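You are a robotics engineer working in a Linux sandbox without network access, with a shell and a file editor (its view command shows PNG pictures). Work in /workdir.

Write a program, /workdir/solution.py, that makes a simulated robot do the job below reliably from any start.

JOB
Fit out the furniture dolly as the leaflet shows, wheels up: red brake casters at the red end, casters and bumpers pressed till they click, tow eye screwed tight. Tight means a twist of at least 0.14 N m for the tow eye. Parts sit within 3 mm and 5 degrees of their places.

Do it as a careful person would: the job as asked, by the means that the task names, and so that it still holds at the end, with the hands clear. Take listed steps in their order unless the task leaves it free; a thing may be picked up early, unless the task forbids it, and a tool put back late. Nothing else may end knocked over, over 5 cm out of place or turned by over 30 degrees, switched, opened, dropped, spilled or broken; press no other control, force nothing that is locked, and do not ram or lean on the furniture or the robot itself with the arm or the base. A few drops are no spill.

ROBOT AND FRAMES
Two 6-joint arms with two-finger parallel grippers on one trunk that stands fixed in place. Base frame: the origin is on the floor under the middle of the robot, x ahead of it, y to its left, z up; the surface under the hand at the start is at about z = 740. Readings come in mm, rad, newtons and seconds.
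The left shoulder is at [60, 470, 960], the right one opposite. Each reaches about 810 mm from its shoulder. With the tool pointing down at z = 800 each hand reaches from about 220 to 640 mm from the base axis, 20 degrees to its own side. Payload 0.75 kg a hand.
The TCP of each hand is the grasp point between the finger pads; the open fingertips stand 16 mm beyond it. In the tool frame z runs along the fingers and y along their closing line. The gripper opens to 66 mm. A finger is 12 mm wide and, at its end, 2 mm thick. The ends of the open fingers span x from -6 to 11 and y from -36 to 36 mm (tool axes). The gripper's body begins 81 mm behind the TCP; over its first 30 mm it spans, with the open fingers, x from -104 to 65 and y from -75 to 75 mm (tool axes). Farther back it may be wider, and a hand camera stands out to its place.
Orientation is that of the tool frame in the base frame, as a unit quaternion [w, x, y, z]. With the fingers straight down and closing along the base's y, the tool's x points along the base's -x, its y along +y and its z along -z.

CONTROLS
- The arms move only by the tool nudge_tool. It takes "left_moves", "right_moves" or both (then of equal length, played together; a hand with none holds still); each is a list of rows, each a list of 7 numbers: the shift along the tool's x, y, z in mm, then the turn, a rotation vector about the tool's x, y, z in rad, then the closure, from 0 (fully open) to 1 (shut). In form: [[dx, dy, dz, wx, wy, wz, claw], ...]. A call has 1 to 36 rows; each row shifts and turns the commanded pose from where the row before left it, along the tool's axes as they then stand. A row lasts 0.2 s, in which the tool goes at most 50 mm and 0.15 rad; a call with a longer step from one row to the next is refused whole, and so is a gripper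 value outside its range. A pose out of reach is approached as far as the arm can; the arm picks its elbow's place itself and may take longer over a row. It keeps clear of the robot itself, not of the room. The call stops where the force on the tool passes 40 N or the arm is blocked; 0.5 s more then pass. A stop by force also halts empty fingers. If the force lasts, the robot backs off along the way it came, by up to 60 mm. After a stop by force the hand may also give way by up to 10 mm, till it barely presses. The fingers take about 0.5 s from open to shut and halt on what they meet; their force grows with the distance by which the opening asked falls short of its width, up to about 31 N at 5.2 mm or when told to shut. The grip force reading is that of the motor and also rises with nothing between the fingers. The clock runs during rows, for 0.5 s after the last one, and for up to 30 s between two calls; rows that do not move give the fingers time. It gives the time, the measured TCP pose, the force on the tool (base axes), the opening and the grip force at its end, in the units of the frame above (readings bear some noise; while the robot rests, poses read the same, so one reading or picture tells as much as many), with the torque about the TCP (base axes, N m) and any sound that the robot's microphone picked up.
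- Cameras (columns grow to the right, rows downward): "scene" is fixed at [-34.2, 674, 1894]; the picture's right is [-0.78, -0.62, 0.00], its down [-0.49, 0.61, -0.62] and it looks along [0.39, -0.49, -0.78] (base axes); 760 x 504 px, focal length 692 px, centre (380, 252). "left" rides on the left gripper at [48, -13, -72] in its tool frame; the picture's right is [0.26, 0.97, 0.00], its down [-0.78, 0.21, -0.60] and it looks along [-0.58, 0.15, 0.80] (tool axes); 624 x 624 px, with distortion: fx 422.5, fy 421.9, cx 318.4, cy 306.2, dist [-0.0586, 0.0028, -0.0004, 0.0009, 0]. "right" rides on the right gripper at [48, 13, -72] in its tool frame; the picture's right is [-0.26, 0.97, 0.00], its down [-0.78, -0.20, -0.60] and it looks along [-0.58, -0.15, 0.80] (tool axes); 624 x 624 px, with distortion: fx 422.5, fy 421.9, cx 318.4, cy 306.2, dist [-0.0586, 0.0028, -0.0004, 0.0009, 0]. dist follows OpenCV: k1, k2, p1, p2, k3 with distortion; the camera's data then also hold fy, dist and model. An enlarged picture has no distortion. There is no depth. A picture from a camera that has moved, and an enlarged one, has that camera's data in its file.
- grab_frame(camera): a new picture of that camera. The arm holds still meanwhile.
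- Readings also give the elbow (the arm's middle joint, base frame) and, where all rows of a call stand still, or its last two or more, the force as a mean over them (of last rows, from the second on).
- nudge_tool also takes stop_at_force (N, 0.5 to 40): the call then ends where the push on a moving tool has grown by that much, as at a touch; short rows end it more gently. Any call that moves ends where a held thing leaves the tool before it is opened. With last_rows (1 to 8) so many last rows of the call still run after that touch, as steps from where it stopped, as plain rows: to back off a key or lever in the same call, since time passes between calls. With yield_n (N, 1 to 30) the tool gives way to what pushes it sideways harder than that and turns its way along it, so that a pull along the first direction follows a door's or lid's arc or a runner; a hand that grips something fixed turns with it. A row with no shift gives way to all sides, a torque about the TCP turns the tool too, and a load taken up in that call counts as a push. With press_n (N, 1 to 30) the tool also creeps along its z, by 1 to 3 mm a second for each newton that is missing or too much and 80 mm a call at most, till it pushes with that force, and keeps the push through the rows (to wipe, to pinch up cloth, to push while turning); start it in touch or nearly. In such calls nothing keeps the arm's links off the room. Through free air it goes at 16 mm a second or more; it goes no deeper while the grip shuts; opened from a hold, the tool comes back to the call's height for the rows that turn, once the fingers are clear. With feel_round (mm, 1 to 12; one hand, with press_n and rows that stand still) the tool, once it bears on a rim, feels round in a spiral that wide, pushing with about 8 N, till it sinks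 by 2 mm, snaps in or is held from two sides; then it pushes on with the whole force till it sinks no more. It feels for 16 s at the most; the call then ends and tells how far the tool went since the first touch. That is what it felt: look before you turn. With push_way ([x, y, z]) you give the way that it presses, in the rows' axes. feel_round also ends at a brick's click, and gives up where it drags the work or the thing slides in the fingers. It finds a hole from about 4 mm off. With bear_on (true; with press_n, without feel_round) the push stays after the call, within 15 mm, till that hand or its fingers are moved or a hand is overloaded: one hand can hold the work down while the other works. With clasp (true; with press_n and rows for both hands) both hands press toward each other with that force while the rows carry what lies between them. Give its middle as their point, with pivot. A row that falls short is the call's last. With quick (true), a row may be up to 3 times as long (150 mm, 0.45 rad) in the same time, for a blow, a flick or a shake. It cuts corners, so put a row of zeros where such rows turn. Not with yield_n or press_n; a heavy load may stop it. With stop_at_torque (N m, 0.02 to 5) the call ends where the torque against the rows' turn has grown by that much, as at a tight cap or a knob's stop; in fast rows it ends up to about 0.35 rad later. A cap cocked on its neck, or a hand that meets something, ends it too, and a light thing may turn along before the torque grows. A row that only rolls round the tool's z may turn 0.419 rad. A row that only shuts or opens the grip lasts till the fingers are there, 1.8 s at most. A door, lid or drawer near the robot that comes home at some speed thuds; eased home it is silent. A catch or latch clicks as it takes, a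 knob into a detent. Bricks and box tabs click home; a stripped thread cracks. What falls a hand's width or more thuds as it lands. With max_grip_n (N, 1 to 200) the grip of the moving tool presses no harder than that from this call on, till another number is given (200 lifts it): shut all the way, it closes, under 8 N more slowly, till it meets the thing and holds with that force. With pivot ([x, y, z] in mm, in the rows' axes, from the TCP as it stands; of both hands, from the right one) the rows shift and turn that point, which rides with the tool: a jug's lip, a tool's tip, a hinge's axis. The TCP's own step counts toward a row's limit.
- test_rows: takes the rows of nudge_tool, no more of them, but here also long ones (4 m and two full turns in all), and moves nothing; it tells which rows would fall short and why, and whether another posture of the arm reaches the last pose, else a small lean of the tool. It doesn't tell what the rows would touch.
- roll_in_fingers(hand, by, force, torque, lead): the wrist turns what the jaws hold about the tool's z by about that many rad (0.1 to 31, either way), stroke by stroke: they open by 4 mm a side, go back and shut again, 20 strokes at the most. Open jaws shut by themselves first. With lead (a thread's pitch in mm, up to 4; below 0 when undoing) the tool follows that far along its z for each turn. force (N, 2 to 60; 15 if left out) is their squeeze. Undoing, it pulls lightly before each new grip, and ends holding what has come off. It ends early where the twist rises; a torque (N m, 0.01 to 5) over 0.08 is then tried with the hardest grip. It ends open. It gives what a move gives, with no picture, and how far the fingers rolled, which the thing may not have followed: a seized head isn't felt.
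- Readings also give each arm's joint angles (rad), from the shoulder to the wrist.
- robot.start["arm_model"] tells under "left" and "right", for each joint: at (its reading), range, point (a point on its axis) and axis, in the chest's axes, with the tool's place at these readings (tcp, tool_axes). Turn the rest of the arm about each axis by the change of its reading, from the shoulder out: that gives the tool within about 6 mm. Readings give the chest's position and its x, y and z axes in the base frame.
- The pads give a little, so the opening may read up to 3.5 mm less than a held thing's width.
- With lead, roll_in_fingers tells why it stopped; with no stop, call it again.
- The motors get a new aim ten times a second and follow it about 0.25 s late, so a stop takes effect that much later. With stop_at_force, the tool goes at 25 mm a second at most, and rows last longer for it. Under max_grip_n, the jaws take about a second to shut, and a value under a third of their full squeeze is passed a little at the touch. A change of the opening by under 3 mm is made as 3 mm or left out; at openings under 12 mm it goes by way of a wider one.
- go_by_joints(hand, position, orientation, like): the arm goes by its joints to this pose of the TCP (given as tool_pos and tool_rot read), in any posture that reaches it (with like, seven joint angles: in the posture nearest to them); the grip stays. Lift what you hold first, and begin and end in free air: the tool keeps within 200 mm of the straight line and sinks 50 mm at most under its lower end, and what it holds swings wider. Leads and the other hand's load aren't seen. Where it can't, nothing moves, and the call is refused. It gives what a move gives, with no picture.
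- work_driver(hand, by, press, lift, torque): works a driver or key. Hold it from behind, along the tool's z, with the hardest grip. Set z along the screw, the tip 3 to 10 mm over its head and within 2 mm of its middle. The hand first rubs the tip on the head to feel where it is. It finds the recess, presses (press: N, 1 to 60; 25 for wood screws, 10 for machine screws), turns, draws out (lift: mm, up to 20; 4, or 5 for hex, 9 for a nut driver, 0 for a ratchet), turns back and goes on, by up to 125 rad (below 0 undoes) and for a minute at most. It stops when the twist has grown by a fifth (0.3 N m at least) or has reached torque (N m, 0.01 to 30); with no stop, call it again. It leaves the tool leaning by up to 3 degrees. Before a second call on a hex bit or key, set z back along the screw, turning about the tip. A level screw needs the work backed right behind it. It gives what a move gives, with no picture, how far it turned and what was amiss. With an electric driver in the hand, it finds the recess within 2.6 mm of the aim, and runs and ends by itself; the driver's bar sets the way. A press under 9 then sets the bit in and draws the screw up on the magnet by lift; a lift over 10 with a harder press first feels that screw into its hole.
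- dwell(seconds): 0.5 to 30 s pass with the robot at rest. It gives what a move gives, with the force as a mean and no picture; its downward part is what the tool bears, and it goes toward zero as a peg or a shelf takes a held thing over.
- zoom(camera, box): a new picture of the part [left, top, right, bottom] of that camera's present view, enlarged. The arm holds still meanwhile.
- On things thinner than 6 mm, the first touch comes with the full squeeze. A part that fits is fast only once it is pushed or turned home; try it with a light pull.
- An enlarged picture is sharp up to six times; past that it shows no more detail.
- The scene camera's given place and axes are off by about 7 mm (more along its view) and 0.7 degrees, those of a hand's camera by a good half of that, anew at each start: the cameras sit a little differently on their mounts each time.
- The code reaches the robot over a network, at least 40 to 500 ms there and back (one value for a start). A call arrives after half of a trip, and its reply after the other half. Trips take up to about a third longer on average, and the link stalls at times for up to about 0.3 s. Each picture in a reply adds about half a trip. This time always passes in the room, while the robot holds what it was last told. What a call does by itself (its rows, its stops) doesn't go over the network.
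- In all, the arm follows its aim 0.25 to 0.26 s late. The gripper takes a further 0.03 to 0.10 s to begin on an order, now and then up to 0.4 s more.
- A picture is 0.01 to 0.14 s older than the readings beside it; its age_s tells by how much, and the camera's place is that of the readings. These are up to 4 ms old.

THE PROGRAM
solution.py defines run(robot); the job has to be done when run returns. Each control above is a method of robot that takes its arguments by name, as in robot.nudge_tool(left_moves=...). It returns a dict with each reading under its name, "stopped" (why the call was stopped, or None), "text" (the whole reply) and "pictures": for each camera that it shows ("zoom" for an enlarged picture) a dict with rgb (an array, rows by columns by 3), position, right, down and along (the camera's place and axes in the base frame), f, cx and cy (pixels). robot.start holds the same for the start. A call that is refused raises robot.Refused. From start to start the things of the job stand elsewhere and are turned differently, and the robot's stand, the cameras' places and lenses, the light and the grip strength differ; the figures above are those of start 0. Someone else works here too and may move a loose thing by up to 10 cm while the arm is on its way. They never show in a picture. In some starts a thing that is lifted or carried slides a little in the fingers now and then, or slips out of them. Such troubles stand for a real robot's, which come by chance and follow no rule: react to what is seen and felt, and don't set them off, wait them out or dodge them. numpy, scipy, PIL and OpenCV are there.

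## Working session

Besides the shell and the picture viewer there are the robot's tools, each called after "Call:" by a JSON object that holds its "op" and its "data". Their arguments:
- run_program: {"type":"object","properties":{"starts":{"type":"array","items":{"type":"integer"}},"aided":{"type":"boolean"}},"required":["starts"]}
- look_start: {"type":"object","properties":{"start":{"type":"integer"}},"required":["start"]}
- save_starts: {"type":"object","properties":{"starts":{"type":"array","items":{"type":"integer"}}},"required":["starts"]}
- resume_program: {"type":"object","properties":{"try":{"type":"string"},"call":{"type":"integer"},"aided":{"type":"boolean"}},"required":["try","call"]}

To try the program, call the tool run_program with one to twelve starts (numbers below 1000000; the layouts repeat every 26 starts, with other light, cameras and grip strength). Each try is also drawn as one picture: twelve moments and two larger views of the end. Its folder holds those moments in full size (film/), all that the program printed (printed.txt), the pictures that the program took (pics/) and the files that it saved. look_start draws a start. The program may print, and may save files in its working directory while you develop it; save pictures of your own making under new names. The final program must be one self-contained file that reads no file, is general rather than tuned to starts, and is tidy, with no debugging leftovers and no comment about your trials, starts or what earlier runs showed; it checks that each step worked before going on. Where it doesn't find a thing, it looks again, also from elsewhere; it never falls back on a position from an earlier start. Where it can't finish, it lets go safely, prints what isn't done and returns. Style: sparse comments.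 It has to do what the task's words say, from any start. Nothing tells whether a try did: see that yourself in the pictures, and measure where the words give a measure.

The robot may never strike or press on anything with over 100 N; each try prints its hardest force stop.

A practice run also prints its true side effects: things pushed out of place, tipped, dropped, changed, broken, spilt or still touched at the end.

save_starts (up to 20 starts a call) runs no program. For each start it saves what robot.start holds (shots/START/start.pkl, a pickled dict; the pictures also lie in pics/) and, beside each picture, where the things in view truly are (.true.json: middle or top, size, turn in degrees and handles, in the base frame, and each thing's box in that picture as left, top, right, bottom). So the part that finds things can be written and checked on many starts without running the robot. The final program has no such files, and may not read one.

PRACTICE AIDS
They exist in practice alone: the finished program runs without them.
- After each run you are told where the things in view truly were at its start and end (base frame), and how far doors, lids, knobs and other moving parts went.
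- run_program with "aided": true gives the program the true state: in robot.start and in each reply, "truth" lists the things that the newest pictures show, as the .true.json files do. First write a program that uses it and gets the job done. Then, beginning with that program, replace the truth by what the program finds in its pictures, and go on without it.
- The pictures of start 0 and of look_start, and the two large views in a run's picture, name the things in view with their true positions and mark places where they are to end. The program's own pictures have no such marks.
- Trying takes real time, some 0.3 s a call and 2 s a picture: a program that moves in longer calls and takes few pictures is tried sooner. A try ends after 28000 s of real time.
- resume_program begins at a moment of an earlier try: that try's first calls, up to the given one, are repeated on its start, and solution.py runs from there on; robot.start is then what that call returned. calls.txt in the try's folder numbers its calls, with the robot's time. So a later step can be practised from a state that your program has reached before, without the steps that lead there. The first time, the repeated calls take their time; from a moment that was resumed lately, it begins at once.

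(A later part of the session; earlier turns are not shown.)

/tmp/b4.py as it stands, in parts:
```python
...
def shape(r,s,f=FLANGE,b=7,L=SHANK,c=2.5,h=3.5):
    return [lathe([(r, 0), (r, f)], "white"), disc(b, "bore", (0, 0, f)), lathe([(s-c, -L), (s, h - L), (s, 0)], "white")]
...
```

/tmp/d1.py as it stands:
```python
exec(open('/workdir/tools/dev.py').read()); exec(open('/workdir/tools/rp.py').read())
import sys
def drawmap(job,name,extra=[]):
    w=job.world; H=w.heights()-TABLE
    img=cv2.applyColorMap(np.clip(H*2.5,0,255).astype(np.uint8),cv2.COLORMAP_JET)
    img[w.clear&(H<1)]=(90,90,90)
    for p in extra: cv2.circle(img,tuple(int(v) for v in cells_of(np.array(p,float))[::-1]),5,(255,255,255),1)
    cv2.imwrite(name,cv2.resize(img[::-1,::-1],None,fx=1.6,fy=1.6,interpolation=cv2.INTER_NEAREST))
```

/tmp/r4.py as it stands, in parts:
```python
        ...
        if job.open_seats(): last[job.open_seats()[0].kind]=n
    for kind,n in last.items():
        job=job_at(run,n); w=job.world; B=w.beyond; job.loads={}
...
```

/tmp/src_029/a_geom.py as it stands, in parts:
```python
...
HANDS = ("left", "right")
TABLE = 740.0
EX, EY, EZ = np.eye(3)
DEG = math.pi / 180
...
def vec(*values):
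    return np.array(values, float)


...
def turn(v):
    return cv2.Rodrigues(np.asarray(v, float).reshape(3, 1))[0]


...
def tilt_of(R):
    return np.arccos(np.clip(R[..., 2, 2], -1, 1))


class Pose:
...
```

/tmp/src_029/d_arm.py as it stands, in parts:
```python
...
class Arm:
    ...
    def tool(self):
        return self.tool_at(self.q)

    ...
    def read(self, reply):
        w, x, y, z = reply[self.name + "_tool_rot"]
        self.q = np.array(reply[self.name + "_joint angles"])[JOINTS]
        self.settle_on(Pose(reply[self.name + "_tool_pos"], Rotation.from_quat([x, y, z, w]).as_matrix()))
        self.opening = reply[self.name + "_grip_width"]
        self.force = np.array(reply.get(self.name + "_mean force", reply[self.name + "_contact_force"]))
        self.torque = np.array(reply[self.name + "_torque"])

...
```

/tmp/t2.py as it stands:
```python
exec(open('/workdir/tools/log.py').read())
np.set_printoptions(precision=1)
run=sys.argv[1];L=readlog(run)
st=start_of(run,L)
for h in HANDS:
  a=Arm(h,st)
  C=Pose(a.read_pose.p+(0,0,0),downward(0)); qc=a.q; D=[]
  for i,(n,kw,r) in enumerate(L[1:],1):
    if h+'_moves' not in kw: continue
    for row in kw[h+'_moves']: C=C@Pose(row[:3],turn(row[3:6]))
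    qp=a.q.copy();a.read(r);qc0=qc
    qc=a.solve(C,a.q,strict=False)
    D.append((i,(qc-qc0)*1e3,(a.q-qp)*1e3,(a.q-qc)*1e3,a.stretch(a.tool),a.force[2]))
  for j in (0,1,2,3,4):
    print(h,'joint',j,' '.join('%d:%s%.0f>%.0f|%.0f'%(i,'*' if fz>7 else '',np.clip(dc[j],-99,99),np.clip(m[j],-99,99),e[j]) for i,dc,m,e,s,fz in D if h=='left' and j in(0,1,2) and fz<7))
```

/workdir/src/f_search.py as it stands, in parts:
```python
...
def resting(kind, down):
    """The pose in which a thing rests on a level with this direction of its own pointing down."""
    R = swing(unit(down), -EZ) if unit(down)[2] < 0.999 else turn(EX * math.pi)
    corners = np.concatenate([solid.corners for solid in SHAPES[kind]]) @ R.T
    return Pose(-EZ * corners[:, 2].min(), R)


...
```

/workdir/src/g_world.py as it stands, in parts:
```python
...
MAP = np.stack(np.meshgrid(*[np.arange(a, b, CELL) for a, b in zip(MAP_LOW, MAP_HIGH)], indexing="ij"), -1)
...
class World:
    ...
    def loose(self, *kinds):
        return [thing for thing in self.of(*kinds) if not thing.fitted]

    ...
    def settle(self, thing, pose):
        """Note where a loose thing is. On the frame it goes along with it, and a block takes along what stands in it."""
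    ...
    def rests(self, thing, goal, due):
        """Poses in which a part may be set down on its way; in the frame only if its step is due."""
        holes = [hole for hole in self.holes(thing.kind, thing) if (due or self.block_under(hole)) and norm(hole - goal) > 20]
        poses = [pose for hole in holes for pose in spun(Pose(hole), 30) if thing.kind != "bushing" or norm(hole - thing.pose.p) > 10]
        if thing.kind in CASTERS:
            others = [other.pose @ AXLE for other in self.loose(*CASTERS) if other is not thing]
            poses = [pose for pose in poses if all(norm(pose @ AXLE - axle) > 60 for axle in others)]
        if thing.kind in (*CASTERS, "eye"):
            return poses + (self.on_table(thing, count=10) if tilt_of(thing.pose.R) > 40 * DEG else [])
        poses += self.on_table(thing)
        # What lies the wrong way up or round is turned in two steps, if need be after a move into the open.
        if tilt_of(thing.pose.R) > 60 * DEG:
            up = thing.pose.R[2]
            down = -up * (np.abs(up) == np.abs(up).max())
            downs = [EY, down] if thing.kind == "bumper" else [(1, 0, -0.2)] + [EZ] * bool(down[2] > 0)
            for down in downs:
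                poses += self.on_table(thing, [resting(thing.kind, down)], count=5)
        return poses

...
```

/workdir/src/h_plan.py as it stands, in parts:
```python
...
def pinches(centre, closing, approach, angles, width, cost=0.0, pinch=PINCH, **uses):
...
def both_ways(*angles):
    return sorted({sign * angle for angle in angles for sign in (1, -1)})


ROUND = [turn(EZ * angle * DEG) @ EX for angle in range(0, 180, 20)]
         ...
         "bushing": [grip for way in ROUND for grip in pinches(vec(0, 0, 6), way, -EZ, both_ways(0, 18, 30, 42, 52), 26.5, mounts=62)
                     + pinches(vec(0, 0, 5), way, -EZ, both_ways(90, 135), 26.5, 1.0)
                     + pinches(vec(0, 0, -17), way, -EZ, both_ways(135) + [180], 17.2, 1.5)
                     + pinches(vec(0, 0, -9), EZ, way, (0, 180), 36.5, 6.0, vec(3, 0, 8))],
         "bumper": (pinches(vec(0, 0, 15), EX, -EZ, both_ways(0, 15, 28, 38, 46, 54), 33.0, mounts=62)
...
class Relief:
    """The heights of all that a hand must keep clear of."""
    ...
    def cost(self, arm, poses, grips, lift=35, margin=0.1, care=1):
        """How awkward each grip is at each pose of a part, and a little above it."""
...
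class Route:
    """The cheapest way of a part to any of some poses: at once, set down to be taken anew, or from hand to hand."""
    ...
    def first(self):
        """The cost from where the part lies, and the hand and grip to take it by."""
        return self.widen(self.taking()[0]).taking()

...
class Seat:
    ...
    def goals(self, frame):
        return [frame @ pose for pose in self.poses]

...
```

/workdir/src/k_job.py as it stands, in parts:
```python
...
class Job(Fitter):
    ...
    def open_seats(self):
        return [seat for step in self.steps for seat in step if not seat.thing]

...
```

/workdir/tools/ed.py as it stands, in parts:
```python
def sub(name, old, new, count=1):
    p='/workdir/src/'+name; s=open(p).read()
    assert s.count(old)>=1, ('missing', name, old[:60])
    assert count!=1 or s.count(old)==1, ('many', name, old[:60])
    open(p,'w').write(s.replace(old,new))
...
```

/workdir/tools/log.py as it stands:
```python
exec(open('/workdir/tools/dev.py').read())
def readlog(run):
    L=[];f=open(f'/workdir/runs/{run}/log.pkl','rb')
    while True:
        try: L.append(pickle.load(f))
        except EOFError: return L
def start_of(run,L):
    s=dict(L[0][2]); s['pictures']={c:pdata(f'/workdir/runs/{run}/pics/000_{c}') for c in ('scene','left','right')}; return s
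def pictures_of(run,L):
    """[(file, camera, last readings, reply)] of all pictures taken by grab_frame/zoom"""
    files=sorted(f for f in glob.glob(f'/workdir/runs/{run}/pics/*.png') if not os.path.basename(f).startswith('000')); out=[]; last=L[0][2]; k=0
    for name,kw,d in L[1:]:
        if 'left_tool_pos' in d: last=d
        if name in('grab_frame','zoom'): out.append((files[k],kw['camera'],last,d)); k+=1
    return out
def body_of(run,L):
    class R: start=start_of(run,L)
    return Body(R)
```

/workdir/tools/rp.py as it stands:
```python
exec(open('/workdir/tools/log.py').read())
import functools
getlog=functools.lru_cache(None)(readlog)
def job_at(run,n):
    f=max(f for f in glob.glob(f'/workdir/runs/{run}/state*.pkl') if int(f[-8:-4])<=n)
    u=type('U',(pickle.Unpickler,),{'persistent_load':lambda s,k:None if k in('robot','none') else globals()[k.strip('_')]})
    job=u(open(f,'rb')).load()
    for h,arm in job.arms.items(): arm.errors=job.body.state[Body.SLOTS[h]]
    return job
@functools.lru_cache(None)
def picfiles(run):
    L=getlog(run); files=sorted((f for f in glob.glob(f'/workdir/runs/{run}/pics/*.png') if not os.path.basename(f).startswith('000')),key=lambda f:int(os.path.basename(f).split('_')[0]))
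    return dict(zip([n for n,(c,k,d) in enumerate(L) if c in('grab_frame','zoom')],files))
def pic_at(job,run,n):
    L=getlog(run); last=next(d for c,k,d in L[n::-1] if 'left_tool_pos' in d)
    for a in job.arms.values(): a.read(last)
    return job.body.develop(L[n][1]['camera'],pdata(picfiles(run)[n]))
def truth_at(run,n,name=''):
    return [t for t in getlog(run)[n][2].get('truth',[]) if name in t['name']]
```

```bash
cd /workdir; cat > /tmp/e6.py <<'E'
exec(open('/workdir/tools/ed.py').read())
sub('h_plan.py',"""both_ways(90, 135), 26.5, 1.0)
                     + pinches(vec(0, 0, -17), way, -EZ, both_ways(135) + [180], 17.2, 1.5)
                     + pinches(vec(0, 0, -9), EZ, way, (0, 180), 36.5, 6.0, vec(3, 0, 8))],""",
"""both_ways(90, 118), 26.5, 1.0)
                     + pinches(vec(0, 0, -15), way, -EZ, both_ways(125) + [180], 17.2, 1.5)],""")
E
python3 /tmp/e6.py
sed -i "s/for kind,n in last.items():/for kind,n in [(k,n) for k,n in last.items() if k in os.environ.get('K',k)]:/" /tmp/r4.py
(K=bushing OMP_NUM_THREADS=1 timeout 420 python3 /tmp/r4.py 1 8 029_start20 029_start23 > /tmp/o1.txt 2>&1 &); K=bushing OMP_NUM_THREADS=1 timeout 420 python3 /tmp/r4.py 2 8 029_start25 029_start35 > /tmp/o2.txt 2>&1; sleep 10; cat /tmp/o1.txt /tmp/o2.txt | grep -v caster; cat tools/t2.py | head -30; ls /tmp/world*.pkl
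```

```text
029_start20 bushing front 250 2/8 [([757, 252], 0, 14, 124, '', 'take 4', 'SHIFT'), ([550, 119], 1, -177, 18, '', 'take inf', 'SHIFT'), ([315, 187], 2, 170, 33, '', 'take 2', 'STUCK'), ([647, 181], 2, -70, 24, '', 'take inf', 'STUCK')] 57s
029_start23 bushing front 242 2/8 [([281, 233], 2, 54, 27, '', 'take 2', 'STUCK'), ([448, 172], 2, 103, 18, 'in', 'take 2', 'STUCK'), ([291, 283], 0, -111, 18, '', 'take inf', 'SHIFT')] 27s
029_start25 bushing front 292 5/8 [([610, 43], 2, -119, 58, '', 'take 5', 'STUCK'), ([432, -44], 2, -42, 31, 'in', 'take 2', 'STUCK'), ([572, 82], 0, -23, 12, '', 'take inf', 'STUCK'), ([574, 33], 2, 132, 21, '', 'take inf', 'STUCK'), ([709, -17], 0, -119, 144, '', 'take inf', 'STUCK')] 70s
029_start35 bushing front 292 2/8 [([622, 232], 2, -159, 39, '', 'take 4', 'STUCK'), ([519, 255], 1, 38, 6, '', 'take inf', 'SHIFT'), ([649, 221], 2, 152, 54, '', 'take 5', 'STUCK')] 47s
exec(open('/workdir/tools/fake.py').read())
_b=Looker.take_in; ACC=[]
def take_in(self,pool,views,bar):
    n=len(self.world.things); _b(self,pool,views,bar)
Fake.search=lambda self,kinds,views,pool: self.world.missing() and print('   SEARCH',self.world.missing(),sorted([(round(float(self.belief(f,views)[0]),2),f.kind,np.round(self.error(f.kind,f.fit.pose)).tolist()) for f in pool],reverse=True)[:3])
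_bel=Looker.belief; B={}
def belief(self,find,views):
    r=_bel(self,find,views); B[find]=(r[0],self.error(find.kind,r[1])); return r
Fake.belief=belief
for s in map(int,sys.argv[1:]):
    j=Fake(f'019_start{s}'); t0=time.process_time(); B.clear(); j.survey()
    tr=[(round(float(b),2),f.kind) for f,(b,e) in B.items() if any(norm(t.middle-f.middle)<10 and t.kind==f.kind for t in j.world.things) and e[0]<9 and f.kind!='tray' and abs(e[1])<12 and abs(e[2])<12]
    fa=[(round(float(b),2),f.kind,np.round(e).astype(int).tolist()) for f,(b,e) in B.items() if not(e[0]<9 and abs(e[1])<12 and abs(e[2])<12) and f.kind!='tray']
    print(s,'cpu %.0f'%(time.process_time()-t0),j.report(),'\n    lowest true',sorted(tr)[:2],'highest false',sorted(fa)[-2:],flush=True)
    w=j.world; pickle.dump(([(t.kind,t.pose.p,t.pose.R) for t in w.things],w.front,w.left,w.clear,w.beyond,j.body.state.copy()),open(f'/tmp/world{s}.pkl','wb'))
/tmp/world0.pkl
/tmp/world1.pkl
/tmp/world10.pkl
/tmp/world11.pkl
/tmp/world2.pkl
/tmp/world26.pkl
/tmp/world3.pkl
/tmp/world34.pkl
/tmp/world4.pkl
/tmp/world5.pkl
/tmp/world53.pkl
/tmp/world54.pkl
/tmp/world55.pkl
/tmp/world56.pkl
/tmp/world57.pkl
/tmp/world58.pkl
/tmp/world59.pkl
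/tmp/world6.pkl
/tmp/world61.pkl
/tmp/world62.pkl
/tmp/world63.pkl
/tmp/world7.pkl
/tmp/world8.pkl
/tmp/world9.pkl
```

```bash
cd /workdir; cat > /tmp/q7.py <<'E'
exec(open('/tmp/d1.py').read())
run='029_start20'
states=sorted(int(f[-8:-4]) for f in glob.glob(f'/workdir/runs/{run}/state*.pkl'))
n=[n for n in states if job_at(run,n).open_seats()[0].kind=='bushing'][-1]
job=job_at(run,n); w=job.world; seat=job.open_seats()[0]; th=w.loose('bushing')[0]
w.settle(th,Pose((315,187,TABLE),turn(EZ*170*DEG))@resting('bushing',EZ))
r=Route(w,th,seat.goals(job.body.frame)); print(r.first()[0],len(r.rests))
tl=np.array([round(tilt_of(p.R)/DEG) for p in r.rests])
for t in set(tl):
    for h in HANDS:
        c=r.resting[h][tl==t]; on=(c+r.to_go[h]).min(1)
        print(t,h,(tl==t).sum(),'grip',c.min().round(1),'onward',on.min().round(1),'relay',r.relay[tl==t].min().round(1))
print([ (h,np.round(r.direct[h].min(),1)) for h in HANDS])
E
python3 /tmp/q7.py
```

```text
inf 357
0 left 237 grip 0.0 onward 0.0 relay 3.0
0 right 237 grip 0.0 onward 0.6 relay 3.0
180 left 60 grip 2.7 onward inf relay 4.0
180 right 60 grip 1.5 onward inf relay 4.0
79 left 60 grip 0.7 onward 4.1 relay 4.0
79 right 60 grip 0.5 onward 3.2 relay 4.0
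[('left', np.float64(0.0)), ('right', np.float64(0.6))]
```

```bash
cd /workdir; sed -i 's/poses += self.on_table(thing, \[resting(thing.kind, down)\], count=5)/poses += self.on_table(thing, [resting(thing.kind, down)], count=6 * len(downs))/' src/g_world.py; python3 /tmp/q7.py; (K=bushing OMP_NUM_THREADS=1 timeout 420 python3 /tmp/r4.py 1 8 029_start20 029_start23 > /tmp/o1.txt 2>&1 &); K=bushing OMP_NUM_THREADS=1 timeout 420 python3 /tmp/r4.py 2 8 029_start25 029_start35 > /tmp/o2.txt 2>&1; sleep 10; cat /tmp/o1.txt /tmp/o2.txt | grep -v caster
```

```text
inf 514
0 left 237 grip 0.0 onward 0.0 relay 3.0
0 right 237 grip 0.0 onward 0.6 relay 3.0
180 left 143 grip 1.5 onward inf relay 4.0
180 right 143 grip 1.5 onward inf relay 4.0
79 left 134 grip 0.0 onward 1.4 relay 4.0
79 right 134 grip 0.3 onward 2.6 relay 4.0
[('left', np.float64(0.0)), ('right', np.float64(0.6))]
029_start20 bushing front 250 2/8 [([757, 252], 0, 14, 124, '', 'take 4', 'SHIFT'), ([550, 119], 1, -177, 18, '', 'take inf', 'SHIFT'), ([315, 187], 2, 170, 33, '', 'take 2', 'STUCK'), ([647, 181], 2, -70, 24, '', 'take inf', 'STUCK')] 66s
029_start23 bushing front 242 2/8 [([281, 233], 2, 54, 27, '', 'take 2', 'STUCK'), ([448, 172], 2, 103, 18, 'in', 'take 2', 'STUCK'), ([291, 283], 0, -111, 18, '', 'take inf', 'SHIFT')] 33s
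029_start25 bushing front 292 5/8 [([610, 43], 2, -119, 58, '', 'take 5', 'STUCK'), ([432, -44], 2, -42, 31, 'in', 'take 2', 'STUCK'), ([572, 82], 0, -23, 12, '', 'take inf', 'STUCK'), ([574, 33], 2, 132, 21, '', 'take inf', 'STUCK'), ([709, -17], 0, -119, 144, '', 'take inf', 'STUCK')] 85s
029_start35 bushing front 292 2/8 [([622, 232], 2, -159, 39, '', 'take 4', 'STUCK'), ([519, 255], 1, 38, 6, '', 'take inf', 'SHIFT'), ([649, 221], 2, 152, 54, '', 'take 5', 'STUCK')] 56s
```

```bash
cd /workdir; cat >> /tmp/q7.py <<'E'
sh=np.array([g.width==17.2 and g.tool.R[2,2]<.9 for g in r.grips])
for t in set(tl):
    for h in HANDS:
        c=r.resting[h][tl==t][:,sh]; print(t,h,np.round(c.min(0),1))
print([np.round(p.p[:2]).tolist() for p in r.rests if tilt_of(p.R)>3][::12])
drawmap(job,'/tmp/a.png',[p.p for p in r.rests if tilt_of(p.R)>3])
E
python3 /tmp/q7.py
```

```text
inf 514
0 left 237 grip 0.0 onward 0.0 relay 3.0
0 right 237 grip 0.0 onward 0.6 relay 3.0
180 left 143 grip 1.5 onward inf relay 4.0
180 right 143 grip 1.5 onward inf relay 4.0
79 left 134 grip 0.0 onward 1.4 relay 4.0
79 right 134 grip 0.3 onward 2.6 relay 4.0
[('left', np.float64(0.0)), ('right', np.float64(0.6))]
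0 left [inf inf inf inf inf inf inf inf inf inf inf inf inf inf inf inf inf inf inf inf inf inf inf inf inf inf inf inf inf inf inf inf inf inf inf inf]
0 right [inf inf inf inf inf inf inf inf inf inf inf inf inf inf inf inf inf inf inf inf inf inf inf inf inf inf inf inf inf inf inf inf inf inf inf inf]
180 left [inf 2.8 2.8 inf inf 2.8 2.8 inf inf 5.4 5.4 inf inf 2.8 2.8 inf inf 2.8 2.8 inf inf 5.4 5.4 inf inf 2.8 2.8 inf inf 2.8 2.8 inf inf 5.4 5.4 inf]
180 right [inf 2.9 2.9 inf inf 4.5 4.5 inf inf 3.2 3.2 inf inf 2.9 2.9 inf inf 4.5 4.5 inf inf 3.2 3.2 inf inf 2.9 2.9 inf inf 4.5 4.5 inf inf 3.2 3.2 inf]
79 left [inf inf inf inf inf inf inf inf inf inf inf inf inf inf inf inf 3.8 inf inf inf 2.6 inf inf inf inf inf inf inf inf inf inf inf inf inf inf inf]
79 right [inf inf inf inf inf inf inf inf inf inf inf inf inf inf inf inf 2.5 inf inf inf 3.8 inf inf inf inf inf inf inf inf inf inf inf inf inf inf inf]
[[405.0, 0.0], [396.0, -36.0], [378.0, -72.0], [594.0, 0.0], [576.0, -45.0], [558.0, -99.0], [378.0, 216.0], [621.0, 54.0], [540.0, -162.0], [585.0, 117.0], [288.0, 81.0], [351.0, -261.0]]
```

```bash
cd /workdir; cat > /tmp/q6.py <<'E'
exec(open('/tmp/d1.py').read())
job=job_at('029_start20',400); w=job.world
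rel=Relief(np.full(MAP.shape[:2],TABLE,np.float32)); arm=job.arms['left']
P=lambda down:[Pose((480,250,TABLE),turn(EZ*y*DEG))@resting('bushing',down) for y in range(0,360,30)]
for z in (-10,-15,-20):
  for a in (120,124,127,130,133):
    G=pinches(vec(0,0,z),ROUND[4],-EZ,both_ways(a),17.2)
    print(z,a,np.round(rel.cost(arm,P((1,0,-.2)),G).min(0),1),np.round(rel.cost(arm,P((1,0,0)),G).min(0),1),np.round(rel.cost(arm,P(EZ),G).min(0),1))
E
python3 /tmp/q6.py
```

```text
-10 120 [0.1 0.6 inf inf] [ 0.  0. inf inf] [inf 2.3 2.3 inf]
-10 124 [0.1 inf inf inf] [ 0.  0. inf inf] [inf 0.7 0.7 inf]
-10 127 [0.6 inf inf inf] [0.  0.1 inf inf] [inf 0.2 0.2 inf]
-10 130 [2.2 inf inf inf] [0.1 0.1 inf inf] [inf 0.1 0.1 inf]
-10 133 [inf inf inf inf] [0.1 0.6 inf inf] [0.6 0.1 0.1 0.6]
-15 120 [0.1 0.6 inf inf] [ 0.  0. inf inf] [inf 0.8 0.8 inf]
-15 124 [0.6 inf inf inf] [ 0.  0. inf inf] [inf 0.2 0.2 inf]
-15 127 [0.6 inf inf inf] [ 0.  0. inf inf] [inf 0.2 0.2 inf]
-15 130 [2.2 inf inf inf] [0.1 0.1 inf inf] [2.1 0.1 0.1 2.1]
-15 133 [inf inf inf inf] [0.1 0.6 inf inf] [0.6 0.1 0.1 0.6]
-20 120 [0.1 0.6 inf inf] [ 0.  0. inf inf] [inf 0.8 0.8 inf]
-20 124 [0.6 inf inf inf] [ 0.  0. inf inf] [inf 0.2 0.2 inf]
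-20 127 [0.6 inf inf inf] [ 0.  0. inf inf] [2.2 0.1 0.1 2.2]
-20 130 [2.2 inf inf inf] [0.1 0.1 inf inf] [0.6 0.1 0.1 0.6]
-20 133 [inf inf inf inf] [0.1 0.6 inf inf] [0.1 0.1 0.1 0.1]
```

```bash
cd /workdir; sed -i 's/pinches(vec(0, 0, -15), way, -EZ, both_ways(125) + \[180\], 17.2, 1.5)/pinches(vec(0, 0, -17), way, -EZ, both_ways(123) + [180], 17.2, 1.5)/' src/h_plan.py; sed -i 's/else \[(1, 0, -0.2)\] + \[EZ\]/else [(1, 0, -0.1)] + [EZ]/' src/g_world.py; python3 /tmp/q7.py | head -8; (K=bushing OMP_NUM_THREADS=1 timeout 420 python3 /tmp/r4.py 1 8 029_start20 029_start23 > /tmp/o1.txt 2>&1 &); K=bushing OMP_NUM_THREADS=1 timeout 420 python3 /tmp/r4.py 2 8 029_start25 029_start35 > /tmp/o2.txt 2>&1; sleep 5; cat /tmp/o1.txt /tmp/o2.txt | grep -v caster; cat exp/drop.py
```

```text
23.058558895448066 514
0 left 237 grip 0.0 onward 0.0 relay 3.0
0 right 237 grip 0.0 onward 0.6 relay 3.0
180 left 143 grip 1.5 onward 15.9 relay 4.0
180 right 143 grip 1.5 onward 25.1 relay 4.0
84 left 134 grip 0.5 onward 2.1 relay 4.0
84 right 134 grip 0.3 onward 2.7 relay 4.0
[('left', np.float64(0.0)), ('right', np.float64(0.6))]
029_start20 bushing front 250 1/8 [([757, 252], 0, 14, 124, '', 'take 4', 'SHIFT'), ([550, 119], 1, -177, 18, '', 'take inf', 'SHIFT'), ([647, 181], 2, -70, 24, '', 'take inf', 'STUCK')] 36s
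029_start23 bushing front 242 0/8 [([291, 283], 0, -111, 18, '', 'take 7', 'SHIFT')] 7s
029_start25 bushing front 292 5/8 [([610, 43], 2, -119, 58, '', 'take 5', 'STUCK'), ([432, -44], 2, -42, 31, 'in', 'take 2', 'STUCK'), ([572, 82], 0, -23, 12, '', 'take inf', 'STUCK'), ([574, 33], 2, 132, 21, '', 'take inf', 'STUCK'), ([709, -17], 0, -119, 144, '', 'take inf', 'STUCK')] 80s
029_start35 bushing front 292 0/8 [([622, 232], 2, -159, 39, '', 'take 4', 'SHIFT'), ([519, 255], 1, 38, 6, '', 'take inf', 'SHIFT'), ([649, 221], 2, 152, 54, '', 'take 6', 'SHIFT')] 12s

# forced drops, to practise the recovery
_take = Job.take; ARMED = []; DROPS = ['bumper', 'eye', 'bushing']; import random
def take(self, thing, goals, mounting):
    _take(self, thing, goals, mounting)
    c = [t['centre'] for t in SPY.start['truth'] if t['name'] == 'dolly frame'][0]
    if thing.kind in DROPS and [int(c[0]), int(c[1])] not in NO_DROPS:
        DROPS.remove(thing.kind); hand = next(iter(self.loads)); ARMED[:] = [hand, 1 - (self.loads[hand][1].width + 12) / 66]
Job.take = take
_get = Spy.__getattr__
def _getattr(s, name):
    f = _get(s, name)
    def g(**kw):
        if name == 'nudge_tool' and ARMED and len(kw.get(ARMED[0] + '_moves', [])) >= 8:
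            key = ARMED[0] + '_moves'; k = random.randint(2, min(len(kw[key]) * 2 // 3, 27))
            r = f(**{key: kw[key][:k] + [[0.0] * 6 + [ARMED[1]]] * 4 + [[0.0] * 6 + [1.0]] * 4}); ARMED.clear()
            LOG('FORCED DROP', r[key[:-6] + '_tool_pos']); return {**r, 'stopped': 'the held thing left the tool'}
        return f(**kw)
    return g
Spy.__getattr__ = _getattr
NO_DROPS = [[510, -47], [525, 90], [530, 117], [493, 2]]
```

```bash
cd /workdir; (OMP_NUM_THREADS=1 timeout 400 python3 tools/t2.py 53 57 62 > /tmp/o1.txt 2>&1 &); OMP_NUM_THREADS=1 timeout 400 python3 tools/p.py 26 34 55 58 61 63 > /tmp/o2.txt 2>&1; sleep 45; cut -c1-260 /tmp/o1.txt; cut -c1-400 /tmp/o2.txt | tail -30
```

```text
53 cpu 86 frame 1.7 missing [] edges 248 392 extra 0 [] 
    lowest true [(0.76, 'caster block'), (0.77, 'eye')] highest false [(0.57, 'plain caster', [199, 7, 91]), (0.61, 'plain caster', [335, -84, 93])]
57 cpu 62 frame 3.5 missing [] edges 296 290 extra 0 [] 
    lowest true [(0.81, 'plain caster'), (0.85, 'brake caster')] highest false [(0.42, 'bushing', [50, 0, 180]), (0.46, 'bushing', [331, 0, 79])]
== 34 layout 8 cpu 7 
   bumper: L-15(1.9) s405; R15(0.1) s536; 
   eye: L0(0.4) s490; 
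   bushin: R30(0.2) s551; L18(0.0) s529; L30(0.1) s509; L30(0.2) s472; 
   plain : SHIFT[-90,-180,6] R28(0.6) s546; R28(0.5) s476; 
   brake : R28(0.7) s508; R46(3.1) s419;
== 55 layout 3 cpu 44 
   bumper: L0(0.4) s507; R38(1.8) s575; 
   eye: L0(0.6) s538; 
   bushin: SHIFT[-60,-45,-21] L42(2.1) s575; L30(0.0) s506; L18(0.0) s521; L30(0.0) s503; 
   plain : R0(12.1) >(495,-213,32/0) R50(8.1) =L46 s511; SHIFT[-60,-15,35] R38(0.6) s547; 
   brake : R38(1.0) s543; R28(0.0) s432;
== 58 layout 6 cpu 29 
   bumper: L15(0.0) s460; aside:busL0(0.0) >(482,417,32/0) aside:busL18(0.0) >(537,417,32/0) SHIFT[-60,120,6] R15(3.5) >(360,-45,0/0) L28(0.4) s555; 
   eye: L0(0.8) s542; 
   bushin: L30(0.1) s527; L18(0.0) s475; L18(0.0) s407; L18(0.0) s380; 
   plain : SHIFT[0,-135,0] R28(0.6) s550; R15(0.0) s458; 
   brake : SHIFT[-15,45,-14] R28(7.8) >(461,-139,32/0) L46(4.3) s481; R38(1.1) s548;
== 61 layout 9 cpu 6 
   bumper: L15(0.0) s496; aside:busL0(0.0) >(484,359,32/0) SHIFT[-105,120,6] R38(5.0) >(351,-99,0/0) L38(1.8) s571; 
   eye: L0(1.1) s548; 
   bushin: L30(0.1) s539; L18(0.0) s501; L30(0.1) s449; L30(0.4) s393; 
   plain : SHIFT[0,-105,7] R28(0.6) s547; R15(0.0) s452; 
   brake : SHIFT[-15,-90,0] R38(2.8) s578; R28(0.0) s508;
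== 63 layout 11 cpu 35 
   bumper: L15(0.5) s388; SHIFT[-15,0,0] SHIFT[-45,0,0] R15(0.0) s500; 
   eye: L0(0.4) s442; 
   bushin: L30(0.1) s533; L18(0.0) s490; L18(0.0) s404; L18(0.0) s373; 
   plain : R28(4.2) >(438,-105,32/0) L38(0.9) s509; R105(5.3) =L28 s414; 
   brake : R28(0.0) s514; R90(11.3) =L15 s505;
```

```bash
cd /workdir; pkill -f t2.py; cat src/[a-x]_*.py > solution.py; python3 -c "import solution; print('ok')"; rm -rf /tmp/src_030; cp -r src /tmp/src_030
```

```text
ok
```

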